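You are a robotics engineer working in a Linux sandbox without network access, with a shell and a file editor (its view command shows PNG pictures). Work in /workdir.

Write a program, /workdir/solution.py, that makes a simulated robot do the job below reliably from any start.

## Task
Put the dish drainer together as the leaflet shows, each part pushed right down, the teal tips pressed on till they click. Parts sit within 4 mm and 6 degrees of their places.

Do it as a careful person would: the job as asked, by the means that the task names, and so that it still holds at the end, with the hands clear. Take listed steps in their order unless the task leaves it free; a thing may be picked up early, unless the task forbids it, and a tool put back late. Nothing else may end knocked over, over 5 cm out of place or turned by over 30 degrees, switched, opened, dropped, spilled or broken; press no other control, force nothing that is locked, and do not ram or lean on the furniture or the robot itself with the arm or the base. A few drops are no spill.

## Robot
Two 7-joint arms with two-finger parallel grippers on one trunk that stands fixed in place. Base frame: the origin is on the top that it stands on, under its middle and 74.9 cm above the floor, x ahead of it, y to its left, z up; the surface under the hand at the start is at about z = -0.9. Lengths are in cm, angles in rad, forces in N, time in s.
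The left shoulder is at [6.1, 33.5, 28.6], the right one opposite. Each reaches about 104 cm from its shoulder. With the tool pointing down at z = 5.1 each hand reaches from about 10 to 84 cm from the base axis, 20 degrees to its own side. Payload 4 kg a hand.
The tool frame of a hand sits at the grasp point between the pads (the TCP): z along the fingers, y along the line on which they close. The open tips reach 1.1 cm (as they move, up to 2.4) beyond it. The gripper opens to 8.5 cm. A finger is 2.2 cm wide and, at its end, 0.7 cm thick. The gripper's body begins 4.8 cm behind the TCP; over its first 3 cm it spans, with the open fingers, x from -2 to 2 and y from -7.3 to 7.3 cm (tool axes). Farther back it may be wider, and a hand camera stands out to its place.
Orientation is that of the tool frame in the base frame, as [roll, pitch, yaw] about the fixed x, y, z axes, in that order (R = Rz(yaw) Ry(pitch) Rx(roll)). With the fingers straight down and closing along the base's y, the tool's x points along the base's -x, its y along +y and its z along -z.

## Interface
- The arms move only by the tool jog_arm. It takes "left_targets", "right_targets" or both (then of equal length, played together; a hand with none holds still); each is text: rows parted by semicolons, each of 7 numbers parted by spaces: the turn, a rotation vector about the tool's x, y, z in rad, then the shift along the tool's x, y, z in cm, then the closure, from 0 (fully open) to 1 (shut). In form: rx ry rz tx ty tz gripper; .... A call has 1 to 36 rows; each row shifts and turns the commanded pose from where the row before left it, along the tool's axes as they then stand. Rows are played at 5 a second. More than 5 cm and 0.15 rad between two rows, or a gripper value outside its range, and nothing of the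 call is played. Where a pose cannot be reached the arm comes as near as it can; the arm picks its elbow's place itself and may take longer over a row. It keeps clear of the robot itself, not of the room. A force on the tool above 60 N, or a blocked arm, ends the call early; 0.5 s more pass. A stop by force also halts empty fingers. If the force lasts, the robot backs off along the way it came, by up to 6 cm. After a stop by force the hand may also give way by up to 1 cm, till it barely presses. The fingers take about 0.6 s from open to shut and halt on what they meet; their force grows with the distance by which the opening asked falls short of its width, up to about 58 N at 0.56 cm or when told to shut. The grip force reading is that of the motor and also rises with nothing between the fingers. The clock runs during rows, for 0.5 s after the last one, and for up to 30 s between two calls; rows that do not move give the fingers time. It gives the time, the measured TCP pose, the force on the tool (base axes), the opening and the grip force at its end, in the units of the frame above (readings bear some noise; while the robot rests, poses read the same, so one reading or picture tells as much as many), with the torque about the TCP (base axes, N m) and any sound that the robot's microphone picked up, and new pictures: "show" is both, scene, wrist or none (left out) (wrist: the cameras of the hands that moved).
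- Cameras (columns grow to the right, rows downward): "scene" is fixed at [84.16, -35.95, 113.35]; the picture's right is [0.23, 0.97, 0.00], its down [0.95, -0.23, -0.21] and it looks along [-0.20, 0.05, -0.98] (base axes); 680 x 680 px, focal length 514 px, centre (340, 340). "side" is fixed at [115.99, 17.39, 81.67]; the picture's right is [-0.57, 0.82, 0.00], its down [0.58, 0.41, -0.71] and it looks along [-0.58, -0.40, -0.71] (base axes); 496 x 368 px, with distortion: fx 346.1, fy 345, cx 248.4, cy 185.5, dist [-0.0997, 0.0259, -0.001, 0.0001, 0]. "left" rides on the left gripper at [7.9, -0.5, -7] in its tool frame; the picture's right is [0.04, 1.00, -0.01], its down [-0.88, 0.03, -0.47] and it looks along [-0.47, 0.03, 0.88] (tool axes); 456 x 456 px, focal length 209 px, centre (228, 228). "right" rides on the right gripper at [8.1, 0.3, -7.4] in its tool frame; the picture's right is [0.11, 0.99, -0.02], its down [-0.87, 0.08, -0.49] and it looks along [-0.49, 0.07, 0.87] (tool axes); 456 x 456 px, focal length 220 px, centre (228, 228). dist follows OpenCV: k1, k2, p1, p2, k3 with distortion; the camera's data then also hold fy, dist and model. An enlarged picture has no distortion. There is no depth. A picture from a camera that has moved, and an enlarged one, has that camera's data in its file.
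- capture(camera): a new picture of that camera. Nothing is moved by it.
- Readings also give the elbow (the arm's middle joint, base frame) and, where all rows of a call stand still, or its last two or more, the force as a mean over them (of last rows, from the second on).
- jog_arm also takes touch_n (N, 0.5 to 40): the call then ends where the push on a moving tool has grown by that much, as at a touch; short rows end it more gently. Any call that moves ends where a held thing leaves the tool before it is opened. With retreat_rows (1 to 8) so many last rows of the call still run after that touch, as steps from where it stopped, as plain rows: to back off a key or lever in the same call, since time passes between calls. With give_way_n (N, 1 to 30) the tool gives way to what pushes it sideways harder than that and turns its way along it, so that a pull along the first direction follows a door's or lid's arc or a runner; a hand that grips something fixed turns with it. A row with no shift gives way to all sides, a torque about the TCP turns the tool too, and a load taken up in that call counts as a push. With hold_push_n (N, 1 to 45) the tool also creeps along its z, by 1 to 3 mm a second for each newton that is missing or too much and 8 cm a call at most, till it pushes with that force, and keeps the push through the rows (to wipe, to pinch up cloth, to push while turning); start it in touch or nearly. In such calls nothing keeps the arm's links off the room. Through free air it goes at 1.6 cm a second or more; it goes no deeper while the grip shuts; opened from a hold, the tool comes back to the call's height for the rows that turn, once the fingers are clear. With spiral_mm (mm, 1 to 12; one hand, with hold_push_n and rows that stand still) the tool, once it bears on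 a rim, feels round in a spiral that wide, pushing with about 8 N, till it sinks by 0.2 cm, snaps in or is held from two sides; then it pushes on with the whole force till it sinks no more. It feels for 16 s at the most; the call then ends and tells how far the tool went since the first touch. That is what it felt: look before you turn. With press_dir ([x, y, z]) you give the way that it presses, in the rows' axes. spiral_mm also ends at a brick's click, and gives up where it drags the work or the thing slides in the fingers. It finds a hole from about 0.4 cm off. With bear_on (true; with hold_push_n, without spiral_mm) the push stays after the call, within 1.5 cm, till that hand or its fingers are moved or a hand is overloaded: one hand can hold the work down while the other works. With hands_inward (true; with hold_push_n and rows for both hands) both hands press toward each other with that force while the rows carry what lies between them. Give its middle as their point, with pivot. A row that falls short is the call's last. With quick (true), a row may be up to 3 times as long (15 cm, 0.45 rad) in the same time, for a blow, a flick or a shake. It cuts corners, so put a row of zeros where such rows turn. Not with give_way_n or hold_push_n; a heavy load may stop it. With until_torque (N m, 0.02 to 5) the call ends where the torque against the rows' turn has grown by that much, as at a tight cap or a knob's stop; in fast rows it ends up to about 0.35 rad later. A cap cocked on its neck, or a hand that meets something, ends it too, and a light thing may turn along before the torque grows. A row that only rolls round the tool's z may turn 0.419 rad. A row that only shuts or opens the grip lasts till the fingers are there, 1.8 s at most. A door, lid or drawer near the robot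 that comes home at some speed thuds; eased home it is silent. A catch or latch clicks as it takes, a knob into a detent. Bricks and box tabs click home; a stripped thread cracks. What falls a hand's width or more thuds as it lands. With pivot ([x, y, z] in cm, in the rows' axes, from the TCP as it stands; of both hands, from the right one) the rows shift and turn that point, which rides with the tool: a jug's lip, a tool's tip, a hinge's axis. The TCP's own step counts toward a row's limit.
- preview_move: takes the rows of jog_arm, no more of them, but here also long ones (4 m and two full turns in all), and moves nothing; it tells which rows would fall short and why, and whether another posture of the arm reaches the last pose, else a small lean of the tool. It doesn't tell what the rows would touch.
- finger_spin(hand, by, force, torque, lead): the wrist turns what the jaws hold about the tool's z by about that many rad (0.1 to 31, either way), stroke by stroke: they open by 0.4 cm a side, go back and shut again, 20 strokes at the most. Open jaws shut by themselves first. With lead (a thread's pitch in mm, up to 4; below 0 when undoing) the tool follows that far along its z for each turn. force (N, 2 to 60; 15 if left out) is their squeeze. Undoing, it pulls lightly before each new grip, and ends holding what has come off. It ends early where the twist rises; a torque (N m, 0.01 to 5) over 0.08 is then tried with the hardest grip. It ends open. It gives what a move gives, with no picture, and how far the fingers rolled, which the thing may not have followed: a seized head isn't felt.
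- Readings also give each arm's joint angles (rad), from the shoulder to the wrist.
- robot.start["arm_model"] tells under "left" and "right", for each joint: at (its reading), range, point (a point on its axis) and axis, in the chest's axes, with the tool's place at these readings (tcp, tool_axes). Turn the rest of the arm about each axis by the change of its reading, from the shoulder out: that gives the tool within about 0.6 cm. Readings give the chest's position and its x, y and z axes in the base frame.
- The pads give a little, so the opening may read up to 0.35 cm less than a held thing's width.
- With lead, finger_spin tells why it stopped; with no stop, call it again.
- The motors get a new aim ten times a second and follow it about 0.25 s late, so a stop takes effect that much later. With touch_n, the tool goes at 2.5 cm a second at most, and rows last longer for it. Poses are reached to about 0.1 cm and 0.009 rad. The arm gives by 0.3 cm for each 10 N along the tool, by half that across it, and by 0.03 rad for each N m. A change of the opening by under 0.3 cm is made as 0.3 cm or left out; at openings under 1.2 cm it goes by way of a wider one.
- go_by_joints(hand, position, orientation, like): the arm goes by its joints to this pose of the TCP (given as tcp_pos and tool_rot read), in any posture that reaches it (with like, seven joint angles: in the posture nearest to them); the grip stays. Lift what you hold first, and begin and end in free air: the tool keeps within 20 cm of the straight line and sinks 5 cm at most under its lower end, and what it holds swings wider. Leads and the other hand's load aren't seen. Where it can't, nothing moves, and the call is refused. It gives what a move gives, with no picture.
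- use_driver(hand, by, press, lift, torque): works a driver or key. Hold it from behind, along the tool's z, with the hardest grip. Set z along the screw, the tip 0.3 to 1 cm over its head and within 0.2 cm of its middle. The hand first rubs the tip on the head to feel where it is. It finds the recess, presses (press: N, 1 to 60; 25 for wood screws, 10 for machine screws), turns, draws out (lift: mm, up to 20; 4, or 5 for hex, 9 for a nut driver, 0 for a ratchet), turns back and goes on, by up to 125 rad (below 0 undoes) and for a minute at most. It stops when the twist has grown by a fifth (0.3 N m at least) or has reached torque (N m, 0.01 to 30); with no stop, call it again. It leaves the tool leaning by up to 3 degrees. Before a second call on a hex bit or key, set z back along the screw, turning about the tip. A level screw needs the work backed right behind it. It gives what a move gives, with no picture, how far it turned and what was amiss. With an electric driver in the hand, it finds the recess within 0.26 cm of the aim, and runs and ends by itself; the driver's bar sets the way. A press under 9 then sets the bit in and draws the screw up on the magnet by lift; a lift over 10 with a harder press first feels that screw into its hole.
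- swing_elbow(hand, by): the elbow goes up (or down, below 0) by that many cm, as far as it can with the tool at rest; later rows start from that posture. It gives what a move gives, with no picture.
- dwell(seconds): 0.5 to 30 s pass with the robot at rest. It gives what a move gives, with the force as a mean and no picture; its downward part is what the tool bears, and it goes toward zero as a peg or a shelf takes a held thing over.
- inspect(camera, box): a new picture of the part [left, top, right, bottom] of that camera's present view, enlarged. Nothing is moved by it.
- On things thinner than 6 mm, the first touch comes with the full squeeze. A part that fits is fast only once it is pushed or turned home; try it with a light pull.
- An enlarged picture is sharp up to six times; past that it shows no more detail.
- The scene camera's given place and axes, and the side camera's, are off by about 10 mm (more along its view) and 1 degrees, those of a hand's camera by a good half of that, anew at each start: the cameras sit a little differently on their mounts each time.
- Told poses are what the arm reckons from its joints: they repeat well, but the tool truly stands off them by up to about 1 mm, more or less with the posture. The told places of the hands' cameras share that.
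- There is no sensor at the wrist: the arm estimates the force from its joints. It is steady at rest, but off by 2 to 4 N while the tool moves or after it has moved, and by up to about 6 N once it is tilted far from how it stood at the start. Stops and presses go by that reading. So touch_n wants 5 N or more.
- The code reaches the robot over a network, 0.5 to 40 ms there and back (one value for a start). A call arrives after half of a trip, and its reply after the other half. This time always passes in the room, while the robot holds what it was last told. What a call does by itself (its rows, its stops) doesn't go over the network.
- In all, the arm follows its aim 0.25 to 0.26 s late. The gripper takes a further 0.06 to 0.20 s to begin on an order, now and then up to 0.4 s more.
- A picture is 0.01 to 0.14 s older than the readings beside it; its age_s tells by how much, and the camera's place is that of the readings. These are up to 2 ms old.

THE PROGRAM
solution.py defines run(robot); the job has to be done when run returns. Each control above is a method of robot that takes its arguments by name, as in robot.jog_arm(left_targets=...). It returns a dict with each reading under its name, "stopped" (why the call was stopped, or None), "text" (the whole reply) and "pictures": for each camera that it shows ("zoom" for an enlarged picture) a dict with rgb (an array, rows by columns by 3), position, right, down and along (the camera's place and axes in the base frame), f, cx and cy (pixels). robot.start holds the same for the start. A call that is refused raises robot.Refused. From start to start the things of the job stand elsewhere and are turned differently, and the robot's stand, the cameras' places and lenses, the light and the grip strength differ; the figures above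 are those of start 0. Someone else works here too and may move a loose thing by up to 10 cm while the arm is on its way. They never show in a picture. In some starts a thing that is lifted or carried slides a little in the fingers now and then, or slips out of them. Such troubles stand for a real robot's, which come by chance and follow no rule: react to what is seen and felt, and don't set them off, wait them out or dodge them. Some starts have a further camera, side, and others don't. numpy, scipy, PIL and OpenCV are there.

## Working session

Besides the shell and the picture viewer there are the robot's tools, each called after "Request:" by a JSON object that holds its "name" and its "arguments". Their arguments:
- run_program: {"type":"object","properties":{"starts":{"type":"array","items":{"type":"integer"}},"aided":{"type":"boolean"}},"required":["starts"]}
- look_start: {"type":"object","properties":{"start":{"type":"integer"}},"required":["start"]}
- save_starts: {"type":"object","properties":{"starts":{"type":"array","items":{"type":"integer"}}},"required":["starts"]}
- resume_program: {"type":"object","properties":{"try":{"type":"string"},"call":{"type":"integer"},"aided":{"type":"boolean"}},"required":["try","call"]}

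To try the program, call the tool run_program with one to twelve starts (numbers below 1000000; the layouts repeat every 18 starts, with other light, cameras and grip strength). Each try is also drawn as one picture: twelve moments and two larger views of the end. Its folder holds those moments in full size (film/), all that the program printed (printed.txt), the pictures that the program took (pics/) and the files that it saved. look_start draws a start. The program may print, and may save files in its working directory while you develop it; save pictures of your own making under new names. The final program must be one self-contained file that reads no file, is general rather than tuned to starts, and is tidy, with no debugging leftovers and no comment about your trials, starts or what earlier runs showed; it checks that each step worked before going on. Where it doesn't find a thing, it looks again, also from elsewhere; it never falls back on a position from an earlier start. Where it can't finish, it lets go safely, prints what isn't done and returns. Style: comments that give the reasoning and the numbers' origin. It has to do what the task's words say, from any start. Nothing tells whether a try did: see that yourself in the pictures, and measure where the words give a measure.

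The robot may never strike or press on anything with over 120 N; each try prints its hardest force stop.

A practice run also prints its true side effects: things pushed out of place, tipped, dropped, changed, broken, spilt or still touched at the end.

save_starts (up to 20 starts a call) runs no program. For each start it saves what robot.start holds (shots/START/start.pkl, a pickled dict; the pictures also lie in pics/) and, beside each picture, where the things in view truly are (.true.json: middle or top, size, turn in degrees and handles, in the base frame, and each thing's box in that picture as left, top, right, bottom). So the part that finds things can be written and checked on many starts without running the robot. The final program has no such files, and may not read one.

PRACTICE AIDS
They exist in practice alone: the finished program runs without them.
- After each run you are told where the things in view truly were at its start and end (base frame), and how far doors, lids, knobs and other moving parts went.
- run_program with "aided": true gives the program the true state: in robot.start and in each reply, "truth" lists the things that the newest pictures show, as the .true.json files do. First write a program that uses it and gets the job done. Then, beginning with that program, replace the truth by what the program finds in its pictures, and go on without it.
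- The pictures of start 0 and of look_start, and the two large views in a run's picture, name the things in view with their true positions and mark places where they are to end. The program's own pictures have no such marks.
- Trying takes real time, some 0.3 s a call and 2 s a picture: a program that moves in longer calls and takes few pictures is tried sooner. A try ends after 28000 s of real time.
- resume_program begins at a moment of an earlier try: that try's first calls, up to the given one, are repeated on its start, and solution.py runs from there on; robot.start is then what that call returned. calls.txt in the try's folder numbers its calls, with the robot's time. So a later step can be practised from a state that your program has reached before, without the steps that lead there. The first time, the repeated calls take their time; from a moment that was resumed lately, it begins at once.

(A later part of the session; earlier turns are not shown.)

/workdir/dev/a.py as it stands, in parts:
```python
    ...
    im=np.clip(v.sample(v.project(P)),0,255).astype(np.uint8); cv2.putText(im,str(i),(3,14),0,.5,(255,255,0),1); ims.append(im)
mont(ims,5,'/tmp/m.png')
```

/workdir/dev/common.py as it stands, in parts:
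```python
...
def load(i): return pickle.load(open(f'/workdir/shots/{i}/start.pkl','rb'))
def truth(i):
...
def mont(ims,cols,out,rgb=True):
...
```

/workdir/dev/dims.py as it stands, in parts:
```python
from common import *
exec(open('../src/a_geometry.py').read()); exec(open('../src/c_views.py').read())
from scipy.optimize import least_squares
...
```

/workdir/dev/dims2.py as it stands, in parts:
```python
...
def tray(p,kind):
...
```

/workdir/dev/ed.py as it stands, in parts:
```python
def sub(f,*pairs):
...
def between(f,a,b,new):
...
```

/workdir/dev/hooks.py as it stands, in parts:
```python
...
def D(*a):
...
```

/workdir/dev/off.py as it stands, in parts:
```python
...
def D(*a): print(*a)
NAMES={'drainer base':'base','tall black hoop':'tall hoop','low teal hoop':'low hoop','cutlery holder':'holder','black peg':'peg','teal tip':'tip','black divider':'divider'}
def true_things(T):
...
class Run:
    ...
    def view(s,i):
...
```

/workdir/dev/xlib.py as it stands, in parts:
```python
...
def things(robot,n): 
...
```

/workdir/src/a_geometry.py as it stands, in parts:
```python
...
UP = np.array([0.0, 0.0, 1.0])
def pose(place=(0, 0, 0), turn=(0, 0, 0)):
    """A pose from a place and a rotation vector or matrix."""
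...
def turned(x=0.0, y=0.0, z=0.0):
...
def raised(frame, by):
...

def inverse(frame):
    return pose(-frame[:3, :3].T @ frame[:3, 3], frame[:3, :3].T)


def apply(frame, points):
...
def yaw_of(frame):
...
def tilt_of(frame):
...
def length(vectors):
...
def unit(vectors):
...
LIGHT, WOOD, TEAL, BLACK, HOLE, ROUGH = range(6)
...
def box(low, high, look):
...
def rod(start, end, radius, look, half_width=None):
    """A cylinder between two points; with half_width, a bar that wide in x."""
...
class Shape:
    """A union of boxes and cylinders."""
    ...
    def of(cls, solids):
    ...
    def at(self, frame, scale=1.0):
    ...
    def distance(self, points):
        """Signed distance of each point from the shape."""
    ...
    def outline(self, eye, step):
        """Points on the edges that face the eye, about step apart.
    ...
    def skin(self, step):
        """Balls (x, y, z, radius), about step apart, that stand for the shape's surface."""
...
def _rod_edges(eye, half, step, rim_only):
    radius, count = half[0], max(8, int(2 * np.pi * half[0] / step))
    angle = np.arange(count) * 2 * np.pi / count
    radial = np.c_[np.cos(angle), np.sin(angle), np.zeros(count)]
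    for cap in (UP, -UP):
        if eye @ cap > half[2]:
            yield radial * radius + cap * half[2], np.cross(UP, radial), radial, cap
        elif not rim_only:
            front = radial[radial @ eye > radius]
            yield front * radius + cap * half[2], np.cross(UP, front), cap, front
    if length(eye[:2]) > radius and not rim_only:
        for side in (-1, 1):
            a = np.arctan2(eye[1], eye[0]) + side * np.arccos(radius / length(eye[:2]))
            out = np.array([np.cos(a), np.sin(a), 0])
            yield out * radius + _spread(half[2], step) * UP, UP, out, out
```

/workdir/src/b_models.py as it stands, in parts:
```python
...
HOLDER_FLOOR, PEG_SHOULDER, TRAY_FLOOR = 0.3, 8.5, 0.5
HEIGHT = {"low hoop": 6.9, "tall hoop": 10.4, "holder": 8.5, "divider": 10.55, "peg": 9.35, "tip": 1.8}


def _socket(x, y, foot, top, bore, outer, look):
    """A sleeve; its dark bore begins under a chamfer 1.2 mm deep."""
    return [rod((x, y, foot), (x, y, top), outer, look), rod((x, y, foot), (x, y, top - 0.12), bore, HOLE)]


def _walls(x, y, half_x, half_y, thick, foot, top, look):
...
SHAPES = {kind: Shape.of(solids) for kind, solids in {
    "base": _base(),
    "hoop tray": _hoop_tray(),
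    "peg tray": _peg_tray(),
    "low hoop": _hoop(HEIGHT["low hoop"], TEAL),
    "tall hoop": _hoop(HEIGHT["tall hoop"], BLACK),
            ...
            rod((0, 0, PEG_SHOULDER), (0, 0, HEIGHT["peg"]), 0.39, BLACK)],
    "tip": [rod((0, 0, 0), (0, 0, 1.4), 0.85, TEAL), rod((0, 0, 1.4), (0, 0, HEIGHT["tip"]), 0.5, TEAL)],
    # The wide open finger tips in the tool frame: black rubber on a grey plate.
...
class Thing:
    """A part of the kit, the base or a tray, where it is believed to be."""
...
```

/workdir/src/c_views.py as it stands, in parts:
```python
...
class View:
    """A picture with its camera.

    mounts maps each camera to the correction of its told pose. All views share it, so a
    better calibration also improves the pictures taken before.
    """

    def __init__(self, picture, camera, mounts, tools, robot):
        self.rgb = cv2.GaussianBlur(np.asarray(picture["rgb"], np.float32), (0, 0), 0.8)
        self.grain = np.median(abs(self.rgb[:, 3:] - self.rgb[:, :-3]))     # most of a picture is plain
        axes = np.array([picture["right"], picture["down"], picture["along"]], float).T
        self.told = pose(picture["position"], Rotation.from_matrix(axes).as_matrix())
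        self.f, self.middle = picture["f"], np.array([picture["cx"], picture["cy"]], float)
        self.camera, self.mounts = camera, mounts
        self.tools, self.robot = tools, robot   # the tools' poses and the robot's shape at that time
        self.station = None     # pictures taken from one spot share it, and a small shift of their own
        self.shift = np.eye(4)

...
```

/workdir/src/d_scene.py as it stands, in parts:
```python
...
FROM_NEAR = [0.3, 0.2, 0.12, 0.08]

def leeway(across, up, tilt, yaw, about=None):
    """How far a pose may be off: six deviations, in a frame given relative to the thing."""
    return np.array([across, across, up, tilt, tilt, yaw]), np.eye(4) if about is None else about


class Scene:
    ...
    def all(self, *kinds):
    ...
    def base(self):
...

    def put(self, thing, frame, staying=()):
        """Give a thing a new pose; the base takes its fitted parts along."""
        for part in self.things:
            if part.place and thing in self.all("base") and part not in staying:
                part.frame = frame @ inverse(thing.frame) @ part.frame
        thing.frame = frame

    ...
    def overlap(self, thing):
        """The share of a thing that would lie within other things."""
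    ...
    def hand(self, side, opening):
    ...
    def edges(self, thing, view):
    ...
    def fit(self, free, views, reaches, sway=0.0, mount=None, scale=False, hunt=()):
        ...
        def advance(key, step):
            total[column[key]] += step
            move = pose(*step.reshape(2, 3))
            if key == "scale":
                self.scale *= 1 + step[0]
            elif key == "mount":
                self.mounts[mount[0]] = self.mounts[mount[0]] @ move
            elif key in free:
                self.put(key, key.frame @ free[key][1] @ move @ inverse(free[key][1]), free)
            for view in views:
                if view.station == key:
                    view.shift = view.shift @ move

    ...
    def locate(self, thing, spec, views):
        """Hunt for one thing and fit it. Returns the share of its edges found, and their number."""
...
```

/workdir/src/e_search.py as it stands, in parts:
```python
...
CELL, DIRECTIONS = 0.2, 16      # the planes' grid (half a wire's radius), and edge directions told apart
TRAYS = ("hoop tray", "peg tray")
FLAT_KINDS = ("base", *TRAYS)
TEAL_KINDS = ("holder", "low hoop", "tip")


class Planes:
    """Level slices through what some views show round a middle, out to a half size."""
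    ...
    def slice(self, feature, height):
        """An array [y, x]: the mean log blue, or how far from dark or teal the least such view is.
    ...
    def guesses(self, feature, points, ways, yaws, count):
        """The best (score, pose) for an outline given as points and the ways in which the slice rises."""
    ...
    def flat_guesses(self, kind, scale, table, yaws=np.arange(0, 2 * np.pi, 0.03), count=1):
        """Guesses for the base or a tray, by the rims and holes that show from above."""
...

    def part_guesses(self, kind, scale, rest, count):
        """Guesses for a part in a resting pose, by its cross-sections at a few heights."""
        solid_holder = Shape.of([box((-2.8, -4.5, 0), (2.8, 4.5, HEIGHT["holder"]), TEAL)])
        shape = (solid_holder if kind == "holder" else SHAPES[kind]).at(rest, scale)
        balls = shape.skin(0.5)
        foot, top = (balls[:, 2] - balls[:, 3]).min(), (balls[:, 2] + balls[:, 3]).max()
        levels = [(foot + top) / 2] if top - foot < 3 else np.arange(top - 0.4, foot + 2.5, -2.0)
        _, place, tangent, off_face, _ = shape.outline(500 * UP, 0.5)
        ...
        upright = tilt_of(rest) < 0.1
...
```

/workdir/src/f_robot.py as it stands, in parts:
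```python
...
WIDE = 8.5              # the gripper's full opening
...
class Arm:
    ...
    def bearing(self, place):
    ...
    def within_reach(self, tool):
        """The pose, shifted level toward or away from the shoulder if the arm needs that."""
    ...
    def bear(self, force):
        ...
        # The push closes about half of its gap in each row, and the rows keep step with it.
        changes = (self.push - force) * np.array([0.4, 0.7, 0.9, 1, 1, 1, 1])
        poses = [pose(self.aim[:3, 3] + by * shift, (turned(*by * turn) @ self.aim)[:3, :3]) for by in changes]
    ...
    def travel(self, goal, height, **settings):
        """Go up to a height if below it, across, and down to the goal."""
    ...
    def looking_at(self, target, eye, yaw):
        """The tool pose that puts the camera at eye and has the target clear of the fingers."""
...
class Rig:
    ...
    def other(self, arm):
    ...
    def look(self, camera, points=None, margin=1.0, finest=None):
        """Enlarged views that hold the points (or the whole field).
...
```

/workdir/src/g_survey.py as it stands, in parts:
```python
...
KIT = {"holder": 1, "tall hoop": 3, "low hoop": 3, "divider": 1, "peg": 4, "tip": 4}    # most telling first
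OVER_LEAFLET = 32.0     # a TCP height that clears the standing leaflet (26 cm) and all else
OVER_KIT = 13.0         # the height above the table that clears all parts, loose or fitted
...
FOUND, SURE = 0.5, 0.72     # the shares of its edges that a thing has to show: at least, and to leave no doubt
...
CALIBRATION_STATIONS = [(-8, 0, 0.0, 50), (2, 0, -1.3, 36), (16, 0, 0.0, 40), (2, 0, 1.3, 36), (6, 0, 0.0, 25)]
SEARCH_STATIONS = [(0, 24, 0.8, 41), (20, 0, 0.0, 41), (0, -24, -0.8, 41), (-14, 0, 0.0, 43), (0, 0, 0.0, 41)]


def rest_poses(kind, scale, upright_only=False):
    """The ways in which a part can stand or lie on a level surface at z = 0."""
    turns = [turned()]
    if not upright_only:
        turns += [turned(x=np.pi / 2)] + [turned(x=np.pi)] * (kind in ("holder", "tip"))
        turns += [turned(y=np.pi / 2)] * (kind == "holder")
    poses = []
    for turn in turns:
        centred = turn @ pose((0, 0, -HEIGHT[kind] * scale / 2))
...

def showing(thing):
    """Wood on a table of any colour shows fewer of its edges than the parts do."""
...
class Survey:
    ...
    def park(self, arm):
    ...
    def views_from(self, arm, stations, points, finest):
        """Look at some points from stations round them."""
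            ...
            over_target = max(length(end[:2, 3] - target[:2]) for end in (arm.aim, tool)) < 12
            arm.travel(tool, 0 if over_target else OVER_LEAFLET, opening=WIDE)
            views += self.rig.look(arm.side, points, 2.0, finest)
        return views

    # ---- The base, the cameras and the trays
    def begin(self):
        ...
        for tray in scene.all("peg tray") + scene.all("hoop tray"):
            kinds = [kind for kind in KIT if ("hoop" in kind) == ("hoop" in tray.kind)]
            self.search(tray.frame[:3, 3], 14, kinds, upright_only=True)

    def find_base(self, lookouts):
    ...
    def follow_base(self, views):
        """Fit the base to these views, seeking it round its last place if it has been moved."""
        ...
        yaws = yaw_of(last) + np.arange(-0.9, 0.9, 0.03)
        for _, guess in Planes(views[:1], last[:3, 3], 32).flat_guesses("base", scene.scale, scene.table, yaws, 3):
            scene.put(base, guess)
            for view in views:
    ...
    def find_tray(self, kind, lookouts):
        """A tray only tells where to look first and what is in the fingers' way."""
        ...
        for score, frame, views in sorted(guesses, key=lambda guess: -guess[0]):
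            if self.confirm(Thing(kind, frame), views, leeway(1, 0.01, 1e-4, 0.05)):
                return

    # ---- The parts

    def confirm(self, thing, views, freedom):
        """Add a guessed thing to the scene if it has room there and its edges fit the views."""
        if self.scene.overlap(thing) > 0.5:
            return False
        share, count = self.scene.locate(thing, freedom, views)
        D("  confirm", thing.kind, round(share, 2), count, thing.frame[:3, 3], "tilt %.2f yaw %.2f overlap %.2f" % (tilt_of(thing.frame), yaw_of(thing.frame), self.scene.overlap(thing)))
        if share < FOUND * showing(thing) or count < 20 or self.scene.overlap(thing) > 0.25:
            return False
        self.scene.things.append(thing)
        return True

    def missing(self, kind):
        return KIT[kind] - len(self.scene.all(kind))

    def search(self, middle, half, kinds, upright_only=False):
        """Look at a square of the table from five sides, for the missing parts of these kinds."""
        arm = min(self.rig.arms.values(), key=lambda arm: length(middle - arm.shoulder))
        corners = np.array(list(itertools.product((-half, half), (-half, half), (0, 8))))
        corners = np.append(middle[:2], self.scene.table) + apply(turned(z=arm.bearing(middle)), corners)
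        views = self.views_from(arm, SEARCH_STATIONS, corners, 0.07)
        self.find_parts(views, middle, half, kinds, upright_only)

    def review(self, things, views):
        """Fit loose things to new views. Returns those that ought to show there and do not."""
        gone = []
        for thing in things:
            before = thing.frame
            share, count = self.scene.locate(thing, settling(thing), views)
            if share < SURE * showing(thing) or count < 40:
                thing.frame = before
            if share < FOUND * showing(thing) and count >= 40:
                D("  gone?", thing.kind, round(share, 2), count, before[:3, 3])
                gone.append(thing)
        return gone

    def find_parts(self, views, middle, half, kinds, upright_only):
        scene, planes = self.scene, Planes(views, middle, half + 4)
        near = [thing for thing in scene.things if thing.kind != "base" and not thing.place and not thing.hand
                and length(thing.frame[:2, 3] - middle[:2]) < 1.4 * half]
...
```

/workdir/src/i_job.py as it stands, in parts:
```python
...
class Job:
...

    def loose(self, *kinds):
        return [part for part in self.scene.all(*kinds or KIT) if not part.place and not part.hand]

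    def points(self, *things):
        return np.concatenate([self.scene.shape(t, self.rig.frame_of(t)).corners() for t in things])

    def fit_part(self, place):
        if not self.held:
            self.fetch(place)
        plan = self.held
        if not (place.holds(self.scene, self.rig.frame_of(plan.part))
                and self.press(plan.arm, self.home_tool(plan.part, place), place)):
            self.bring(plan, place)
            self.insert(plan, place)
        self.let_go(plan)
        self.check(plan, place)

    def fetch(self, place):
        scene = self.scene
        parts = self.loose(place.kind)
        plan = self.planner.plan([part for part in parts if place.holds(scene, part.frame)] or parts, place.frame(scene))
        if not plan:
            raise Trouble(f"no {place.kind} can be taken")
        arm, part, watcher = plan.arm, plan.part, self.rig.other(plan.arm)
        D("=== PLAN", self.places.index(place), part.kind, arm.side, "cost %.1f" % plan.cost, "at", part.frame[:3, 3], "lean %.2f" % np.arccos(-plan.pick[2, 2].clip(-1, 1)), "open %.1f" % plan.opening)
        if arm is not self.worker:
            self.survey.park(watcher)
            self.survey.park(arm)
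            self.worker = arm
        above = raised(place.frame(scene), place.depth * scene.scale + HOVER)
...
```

```bash
cd /workdir && cp -r src src_v12 && cd dev && python3 - <<'E'
from ed import *
# ---- geometry / models
sub('src/a_geometry.py',
('''    for cap in (UP, -UP):
        if eye @ cap''','''    for cap in (UP,) if rim_only else (UP, -UP):
        if eye @ cap'''),
('''def inverse(frame):''','''def about(pivot, move):
    """A move that is given in the axes of a pivot pose."""
    return pivot @ move @ inverse(pivot)


def inverse(frame):'''))
sub('src/b_models.py',
('''    "tip": [rod((0, 0, 0), (0, 0, 1.4), 0.85, TEAL), rod((0, 0, 1.4), (0, 0, HEIGHT["tip"]), 0.5, TEAL)],''',
'''    "tip": [rod((0, 0, 0), (0, 0, 1.4), 0.85, TEAL), rod((0, 0, 0.85), (0, 0, 0.05), 0.45, HOLE),
            rod((0, 0, 1.4), (0, 0, HEIGHT["tip"]), 0.5, TEAL)],'''),
('''"peg": 9.35, "tip": 1.8}
''','''"peg": 9.35, "tip": 1.8}

KIT = {"holder": 1, "tall hoop": 3, "low hoop": 3, "divider": 1, "peg": 4, "tip": 4}    # most telling first
TRAYS = ("hoop tray", "peg tray")
FLAT_KINDS = ("base", *TRAYS)
TEAL_KINDS = ("holder", "low hoop", "tip")
ROUND_KINDS = ("peg", "tip")
'''))
# ---- scene
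sub('src/d_scene.py',
('''def leeway(across, up, tilt, yaw, about=None):
    """How far a pose may be off: six deviations, in a frame given relative to the thing."""
    return np.array([across, across, up, tilt, tilt, yaw]), np.eye(4) if about is None else about
''','''def leeway(across, up, tilt, yaw, pivot=None):
    """How far a pose may be off: six deviations, in the axes of a pivot given relative to the thing."""
    return np.array([across, across, up, tilt, tilt, yaw]), np.eye(4) if pivot is None else pivot


def evidence(share, count):
    """How much a fit speaks for a pose: edges found count for it, edges missed against it."""
    return count * (share - 0.5)
'''),
('''key.frame @ free[key][1] @ move @ inverse(free[key][1]), free)''','''key.frame @ about(free[key][1], move), free)'''),
('''    def put(self, thing, frame, staying=()):''','''    def loose(self, *kinds):
        return [part for part in self.all(*kinds or KIT) if not part.place and not part.hand]

    def middle(self, kind):
        """A part's middle, as a pose in its own frame."""
        return pose((0, 0, HEIGHT[kind] * self.scale / 2))

    def floor(self, points):
        """The height of the table, or of a tray's or the base's floor, under each point."""
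        heights = np.full(len(points), self.table)
        for flat in self.all(*FLAT_KINDS):
            half = self.shape(flat).half[0]
            heights[(abs(apply(inverse(flat.frame), points)[:, :2]) < half[:2]).all(1)] += 2 * half[2]
        return heights

    def above_floor(self, thing):
        balls = self.balls([thing], 0.4)
        return (balls[:, 2] - balls[:, 3] - self.floor(balls[:, :3])).min()

    def leaflet_top(self, points):
        """How high the leaflet may stand at each point.

        It is propped up between the robot and the base, 42 cm wide, and leans back by 30 degrees
        to a height of 26 cm. The bounds leave it 8 cm of play to either side.
        """
        back, aside = (self.base.frame[:2, 3] - points[:, :2]).T
        return self.table + np.minimum(np.minimum(1.75 * (back - 9), 26), 6 * (34 - abs(aside)))

    def put(self, thing, frame, staying=()):'''))
# ---- search
sub('src/e_search.py',
('''TRAYS = ("hoop tray", "peg tray")
FLAT_KINDS = ("base", *TRAYS)
TEAL_KINDS = ("holder", "low hoop", "tip")
''',''))
between('src/e_search.py','    def part_guesses',None,'''    def standing_guesses(self, kind, scale, floor):
        """Guesses for a part that stands upright on a floor, by its cross-sections at a few heights."""
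        solid_holder = Shape.of([box((-2.8, -4.5, 0), (2.8, 4.5, HEIGHT["holder"]), TEAL)])
        shape = (solid_holder if kind == "holder" else SHAPES[kind]).at(pose((0, 0, floor)), scale)
        height = HEIGHT[kind] * scale
        levels = floor + (np.array([height / 2]) if kind == "tip" else np.arange(height - 0.4, 2.5, -2.0))
        _, place, tangent, off_face, _ = shape.outline(500 * UP, 0.5)
        ways = unit(np.cross(tangent, UP))
        ways *= np.sign((ways * off_face).sum(1))[:, None]
        points = np.concatenate([np.c_[place[:, :2], np.full(len(place), z)] for z in levels])
        ways = np.tile(ways, (len(levels), 1))
        on_rim = (shape.distance(points - 0.12 * ways) < 0) & (shape.distance(points + 0.3 * ways) > 0.2)
        yaws = [0.0] if kind in ROUND_KINDS else np.arange(0, np.pi, 0.07)
        found = self.guesses("teal" if kind in TEAL_KINDS else "dark", points[on_rim], ways[on_rim], yaws, 40)
        return [raised(frame, floor) for score, frame in found if score > 0.15]

    def strays(self, kind, scene):
        """A grid [x, y, z], 2 cells fine: 1 in unknown things of a part's colour, -1 in known things."""
        heights = scene.table + np.arange(-1, 36) * 2 * CELL
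        teal = np.clip((-0.12 - np.nan_to_num([self.slice("teal", z) for z in heights])) / 0.25, 0, 1)
        if kind in TEAL_KINDS:
            grid = teal
        else:   # Black is what is darker than its surroundings, and not much wider than the part.
            disc = cv2.getStructuringElement(cv2.MORPH_ELLIPSE, (41, 41) if kind == "divider" else (13, 13))
            dark = np.array([self.slice("dark", z) for z in heights])
            dark = np.array([cv2.morphologyEx(layer, cv2.MORPH_BLACKHAT, disc)
                             for layer in np.nan_to_num(dark, nan=np.nanmedian(dark))])
            grid = dark ** 2 / (dark ** 2 + 0.4 ** 2) * (1 - teal)
        grid = ndimage.maximum_filter(grid, (1, 3, 3))[:, ::2, ::2].T.copy()
        origin = np.append(self.corner, heights[0])
        cells = origin + np.moveaxis(np.indices(grid.shape), 0, -1) * 2 * CELL
        for thing in scene.things:
            near = (length(cells - thing.frame[:3, 3]) < (19 if thing.kind in FLAT_KINDS else 12)) & (not thing.hand)
            near &= cells[..., 2] < scene.shape(thing).corners()[:, 2].max() + 1
            gap = np.concatenate([scene.shape(thing).distance(part) for part in np.array_split(cells[near], 20)])
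            halo = -0.1 if thing.kind in FLAT_KINDS else 0.5     # the views carve a known part out too large
            grid[near] = np.minimum(grid[near], np.select([gap < -0.1, gap < halo], [-1, 0], 1))
        grid[..., 0] = -1
        return origin, grid

    def fallen_guesses(self, kind, scene, count):
        """Guesses for a part in any pose, by how well it fills what no known thing accounts for.

        Many poses are thrown at such cells, half of them level, and the best climb uphill at random.
        """
        origin, grid = self.strays(kind, scene)
        seeds = origin + np.argwhere(grid > 0.5) * 2 * CELL
        if not len(seeds):
            return []
        random, throws = np.random.default_rng(0), 200_000
        from_middle = inverse(scene.middle(kind))
        core = random.permutation(SHAPES[kind].at(from_middle, scene.scale).skin(0.8))[:40, :3]

        def placed(turns, middles):
            return core @ turns.as_matrix().transpose(0, 2, 1) + middles[:, None]

        def fill(turns, middles):
            cells = (placed(turns, middles) - origin) / (2 * CELL)
            # Views from above leave heights vague; of equal poses the lowest is the likeliest.
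            return ndimage.map_coordinates(grid, cells.T, order=1, cval=-1).mean(0) - 0.015 * (middles[:, 2] - scene.table)

        angles = Rotation.from_quat(random.normal(size=(throws, 4))).as_euler("xyz")
        angles[::2, :2] = np.round(angles[::2, :2] / (np.pi / 2)) * np.pi / 2
        turns = Rotation.from_euler("xyz", angles)
        middles = random.choice(seeds, throws) - turns.apply(random.choice(core, throws))
        best = np.argsort(-fill(turns, middles))[:3000:5]
        turns, middles = turns[best], middles[best]
        scores = fill(turns, middles)
        for stride in np.geomspace(1, 0.1, 150):
            new_turns = Rotation.from_rotvec(random.normal(0, 0.2 * stride, middles.shape)) * turns
            new_middles = middles + random.normal(0, 0.6 * stride, middles.shape)
            new_scores = fill(new_turns, new_middles)
            better = (new_scores > scores)[:, None]
            turns = Rotation.from_quat(np.where(better, new_turns.as_quat(), turns.as_quat()))
            middles, scores = np.where(better, new_middles, middles), np.maximum(scores, new_scores)
        points, chosen = placed(turns, middles), []
        for i in np.argsort(-scores):
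            if len(chosen) < count and scores[i] > 0.25 and all(
                    length(points[i][:, None] - points[k]).min(1).max() > (2.5 if kind == "holder" else 1.3) for k in chosen):
                chosen.append(i)
        D("   guesses", kind, scores[chosen].round(2))
        return [pose(middles[i], turns[i].as_matrix()) @ from_middle for i in chosen]
''')
# ---- robot
sub('src/f_robot.py',
('''np.array([0.4, 0.7, 0.9, 1, 1, 1, 1])''','''np.array([0.4, 0.7, 0.9, 1, 1])'''))
# ---- survey
between('src/g_survey.py','KIT = {','OVER_LEAFLET =','')
between('src/g_survey.py','SEARCH_STATIONS = ','def showing','''SEARCH_STATIONS = [(0, 24, 0.8, 41), (20, 0, 0.0, 41), (0, -24, -0.8, 41), (-14, 0, 0.0, 43), (0, 0, 0.0, 41)]


def settling(thing, across=0.5, up=0.003, tilt=1e-4, yaw=0.1):
    """The leeway of a thing that stays on its support. Only the divider can rock, in its stand."""
    if thing.kind == "divider" and tilt_of(thing.frame) < 0.2:
        return np.array([across, across, up, 0.1 * across, tilt, yaw]), pose(UP)
    return leeway(across, up, tilt, yaw, pose((0, 0, HEIGHT.get(thing.kind, 0) / 2), thing.frame[:3, :3].T))


''')
sub('src/g_survey.py',
('''            arm.travel(tool, 0 if over_target else OVER_LEAFLET, opening=WIDE)
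            views += self.rig.look(arm.side, points, 2.0, finest)
        return views
''','''            arm.travel(tool, 0 if over_target else OVER_LEAFLET, opening=WIDE)
            views = self.rig.look(arm.side, points, 2.0, finest) + views    # the last, central station leads
        return views
'''),
('''            kinds = [kind for kind in KIT if ("hoop" in kind) == ("hoop" in tray.kind)]
            self.search(tray.frame[:3, 3], 14, kinds, upright_only=True)
''','''            self.search(tray.frame[:3, 3], [kind for kind in KIT if ("hoop" in kind) == ("hoop" in tray.kind)])
'''),
('''        for _, guess in Planes(views[:1], last[:3, 3], 32).flat_guesses("base", scene.scale, scene.table, yaws, 3):
''','''        planes = Planes([view for view in views if view.camera == views[0].camera], last[:3, 3], 32)
        for _, guess in planes.flat_guesses("base", scene.scale, scene.table, yaws, 3):
'''),
('''            if self.confirm(Thing(kind, frame), views, leeway(1, 0.01, 1e-4, 0.05)):
''','''            if self.confirm(Thing(kind, frame), views, FOUND):
'''))
between('src/g_survey.py','    # ---- The parts\n',None,'''    # ---- The parts

    def missing(self, kind):
        return KIT[kind] - len(self.scene.all(kind))

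    def confirm(self, thing, views, least):
        """Add a guessed thing to the scene if it has room there and shows enough of its edges."""
        if self.scene.overlap(thing) > 0.5:
            return False
        share, count = self.scene.locate(thing, settling(thing), views)
        D("  confirm", thing.kind, round(share, 2), count, thing.frame[:3, 3], "tilt %.2f yaw %.2f overlap %.2f" % (tilt_of(thing.frame), yaw_of(thing.frame), self.scene.overlap(thing)))
        if share < least * showing(thing) or count < 20 or self.scene.overlap(thing) > 0.25:
            return False
        self.scene.things.append(thing)
        return True

    def recount(self, spot):
        """Search round a spot, then ever farther afield, until every part is accounted for."""
        ring = [spot + apply(turned(z=angle), [26, 0, 0]) for angle in np.arange(6) * np.pi / 3]
        flats = sorted((thing.frame[:3, 3] for thing in self.scene.all(*FLAT_KINDS)), key=lambda at: length(at - spot))
        searched, doubtful = [], []
        for middle in [spot, *flats[:2], *ring, *flats[2:]]:
            if middle[0] > 20 and all(length(middle[:2] - other[:2]) > 9 for other in searched):
                searched.append(middle)
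                doubtful += self.search(middle, KIT)
                if not any(map(self.missing, KIT)):
                    return
        for _, part in sorted(doubtful, key=lambda entry: -entry[0]):
            if self.missing(part.kind) and self.scene.overlap(part) < 0.25:
                D("  DOUBTFUL", part.kind, _, part.frame[:3, 3])
                self.scene.things.append(part)

    def search(self, middle, kinds, half=15):
        """Look at a square of the table from five sides, with the nearest free hand."""
        free = [arm for arm in self.rig.arms.values() if all(thing.hand != arm.side for thing in self.scene.things)]
        arm = min(free, key=lambda arm: length(middle - arm.shoulder))
        corners = np.array(list(itertools.product((-half, half), (-half, half), (0, 8))))
        corners = np.append(middle[:2], self.scene.table) + apply(turned(z=arm.bearing(middle)), corners)
        views = self.views_from(arm, SEARCH_STATIONS, corners, 0.07)
        D("SEARCH", middle[:2].round(3).tolist(), min(v.n for v in views), len(views))
        self.review(views, middle, half)
        return self.find_parts(views, Planes(views, middle, half + 6), kinds)

    def review(self, views, middle, half):
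        """Bring the known things round a middle up to date, and forget those that are gone."""
        scene, free = self.scene, {}
        if length(scene.base.frame[:2, 3] - middle[:2]) < half + 10 and self.follow_base(views):
            free[scene.base] = None
        for thing in scene.all(*TRAYS) + scene.loose():
            if length(thing.frame[:2, 3] - middle[:2]) < 1.4 * half:
                before = thing.frame
                share, count = scene.locate(thing, settling(thing), views)
                if share > FOUND * showing(thing) and count >= 40:
                    free[thing] = settling(thing)
                elif count >= 40:
                    D("  gone?", thing.kind, round(share, 2), count, before[:3, 3])
                    scene.things.remove(thing)
                else:
                    thing.frame = before
        scene.fit(free, views, FROM_NEAR, sway=0.05)
        for kind in TRAYS:
            if not scene.all(kind):
                self.find_tray(kind, [views])

    def find_parts(self, views, planes, kinds):
        """Add the missing parts that clearly show. Returns (share, part) for those that only may."""
        scene, doubtful = self.scene, []
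        for kind in filter(self.missing, kinds):
            for frame in planes.standing_guesses(kind, scene.scale, scene.table + TRAY_FLOOR * scene.scale):
                if self.missing(kind):
                    self.confirm(Thing(kind, frame), views, SURE)
        for kind in filter(self.missing, kinds):
            fits = [self.fit_fallen(kind, frame, views) for frame in planes.fallen_guesses(kind, scene, 8)]
            for share, count, part in sorted(fits, key=lambda fit: -evidence(*fit[:2])):
                D("   fallen", kind, round(share, 2), count, (part.frame @ scene.middle(kind))[:3, 3], "up", part.frame[2, :3], "overlap %.2f gap %.2f" % (scene.overlap(part), scene.above_floor(part)))
                if self.missing(kind) and share > FOUND and count > 30 and scene.overlap(part) < 0.25:
                    if share > SURE:
                        D("  FOUND", kind, round(share, 2), (part.frame @ scene.middle(kind))[:3, 3], "up", part.frame[2, :3])
                        scene.things.append(part)
                    else:
                        doubtful.append((share, part))
        return doubtful

    def fit_fallen(self, kind, guess, views):
        """Fit a part from a rough guess that leaves open which end is which. Returns share, count, part."""
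        scene, middle = self.scene, self.scene.middle(kind)
        if kind == "tip":
            turns = [turned(), turned(x=np.pi)] + [turned(z=k * np.pi / 4) @ turned(x=np.pi / 2) for k in range(8)]
            starts = [pose((guess @ middle)[:3, 3]) @ turn @ inverse(middle) for turn in turns]
        else:
            ways = {"holder": 4, "divider": 2, "peg": 2}.get(kind, 1)
            starts = [guess @ about(middle, turned(x=2 * np.pi * k / ways)) for k in range(ways)]
        parts = [Thing(kind, frame) for frame in starts]
        play = 0.2 if kind == "tip" else 0.08
        fits = [(*scene.locate(part, leeway(0.4, 0.4, play, play, middle), views), part) for part in parts]
        share, count, part = max(fits, key=lambda fit: evidence(*fit[:2]))

        # Most parts come to rest flat on a floor, which gives their tilt and height more exactly.
        up = part.frame[2, :3]
        if kind in ROUND_KINDS:     # spun so that its x axis is level
            part.frame, up = part.frame @ turned(z=-np.arctan2(up[0], up[1])), np.array([0, length(up[:2]), up[2]])
        face = np.sign(up) * (abs(up) == abs(up).max())
        if face @ up > np.cos(2 * play) and abs(scene.above_floor(part)) < 0.5:
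            flat = Thing(kind, part.frame @ about(middle, turned(*unit(np.cross(face, up)) * np.arccos(min(face @ up, 1)))))
            flat.frame = raised(flat.frame, -scene.above_floor(flat))
            fit = scene.locate(flat, settling(flat, 0.2), views)
            if fit[0] > share - 0.06:
                return max(fit[0], share), fit[1], flat
        return share, count, part

    def free_spot(self, arm):
        """The plainest patch of table, 20 cm wide, between an arm and the tray on its side."""
        scene, side = self.scene, np.sign(arm.shoulder[1])
        middle = np.array([max(scene.base.frame[0, 3] - 22, 28), scene.base.frame[1, 3] + 40 * side, scene.table])
        self.park(self.rig.other(arm))
        eye = np.append(middle[:2], OVER_LEAFLET + 16)
        arm.travel(arm.within_reach(arm.looking_at(middle, eye, arm.bearing(middle))), OVER_LEAFLET + 6)
        planes = Planes(self.rig.look(arm.side), middle, 20)
        layers = np.array([planes.slice(feature, scene.table) for feature in ("blue", "teal")])
        odd = np.nan_to_num(abs(layers - np.nanmedian(layers, (1, 2), keepdims=True)), nan=0.1).sum(0)
        odd = ndimage.uniform_filter(odd, int(20 / CELL))
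        taken = scene.balls([thing for thing in scene.things if not thing.hand], 2)[:, :2]

        def cost(spot):
            x, y = ((spot[:2] - planes.corner) / CELL).astype(int)
            return odd[y, x] + 0.003 * length(spot - middle) + 0.05 * max(0, 11 - length(taken - spot[:2]).min())

        spot = min((middle + [x, y, 0] for x in range(-8, 9, 2) for y in range(-8, 9, 2)), key=cost)
        D("  SPOT", arm.side, spot, round(cost(spot), 2))
        return spot
''')
E
```

```text
(no output)
```

```bash
cd /workdir/dev && python3 - <<'E'
from off import *
ims=[]
for i in [26 if i==8 else i for i in range(18)]:
    s=load(i); p=s['pictures']['scene']; T=[t for t in truth(i) if t['name']=='drainer base'][0]; b=np.array(T['centre'])
    R=np.array([p['right'],p['down'],p['along']]); K=np.array([[p['f'],0,p['cx']],[0,p['f'],p['cy']],[0,0,1]])
    c=.42; P=np.array([[0,c,b[0]-42],[c,0,b[1]-70],[0,0,0.]]); P[:,2]-=p['position']
    im=cv2.warpPerspective(np.asarray(p['rgb'],np.uint8),K@R@P,(333,150),flags=cv2.INTER_AREA|cv2.WARP_INVERSE_MAP)
    def px(q):
        q=np.array(q,float); e=np.array(p['position']); g=e+(q-e)*e[2]/(e[2]-q[2]); return int((g[1]-b[1]+70)/c),int((g[0]-b[0]+42)/c)
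    cv2.polylines(im,[np.array([px((b[0]-9,b[1]-34,0)),px((b[0]-9,b[1]+34,0)),px((b[0]-24,b[1]+29.7,25)),px((b[0]-24,b[1]-29.7,25))])],True,(255,0,0),1)
    for sd in(-1,1): cv2.circle(im,px((max(b[0]-22,28),b[1]+40*sd,0)),int(10/c),(0,0,255),1)
    cv2.putText(im,'%d x%.0f y%.0f'%(i,b[0],b[1]),(2,145),0,.4,(255,255,0),1); ims.append(im)
mont(ims,3,'/tmp/m.png')
E
```

```text
(no output)
```

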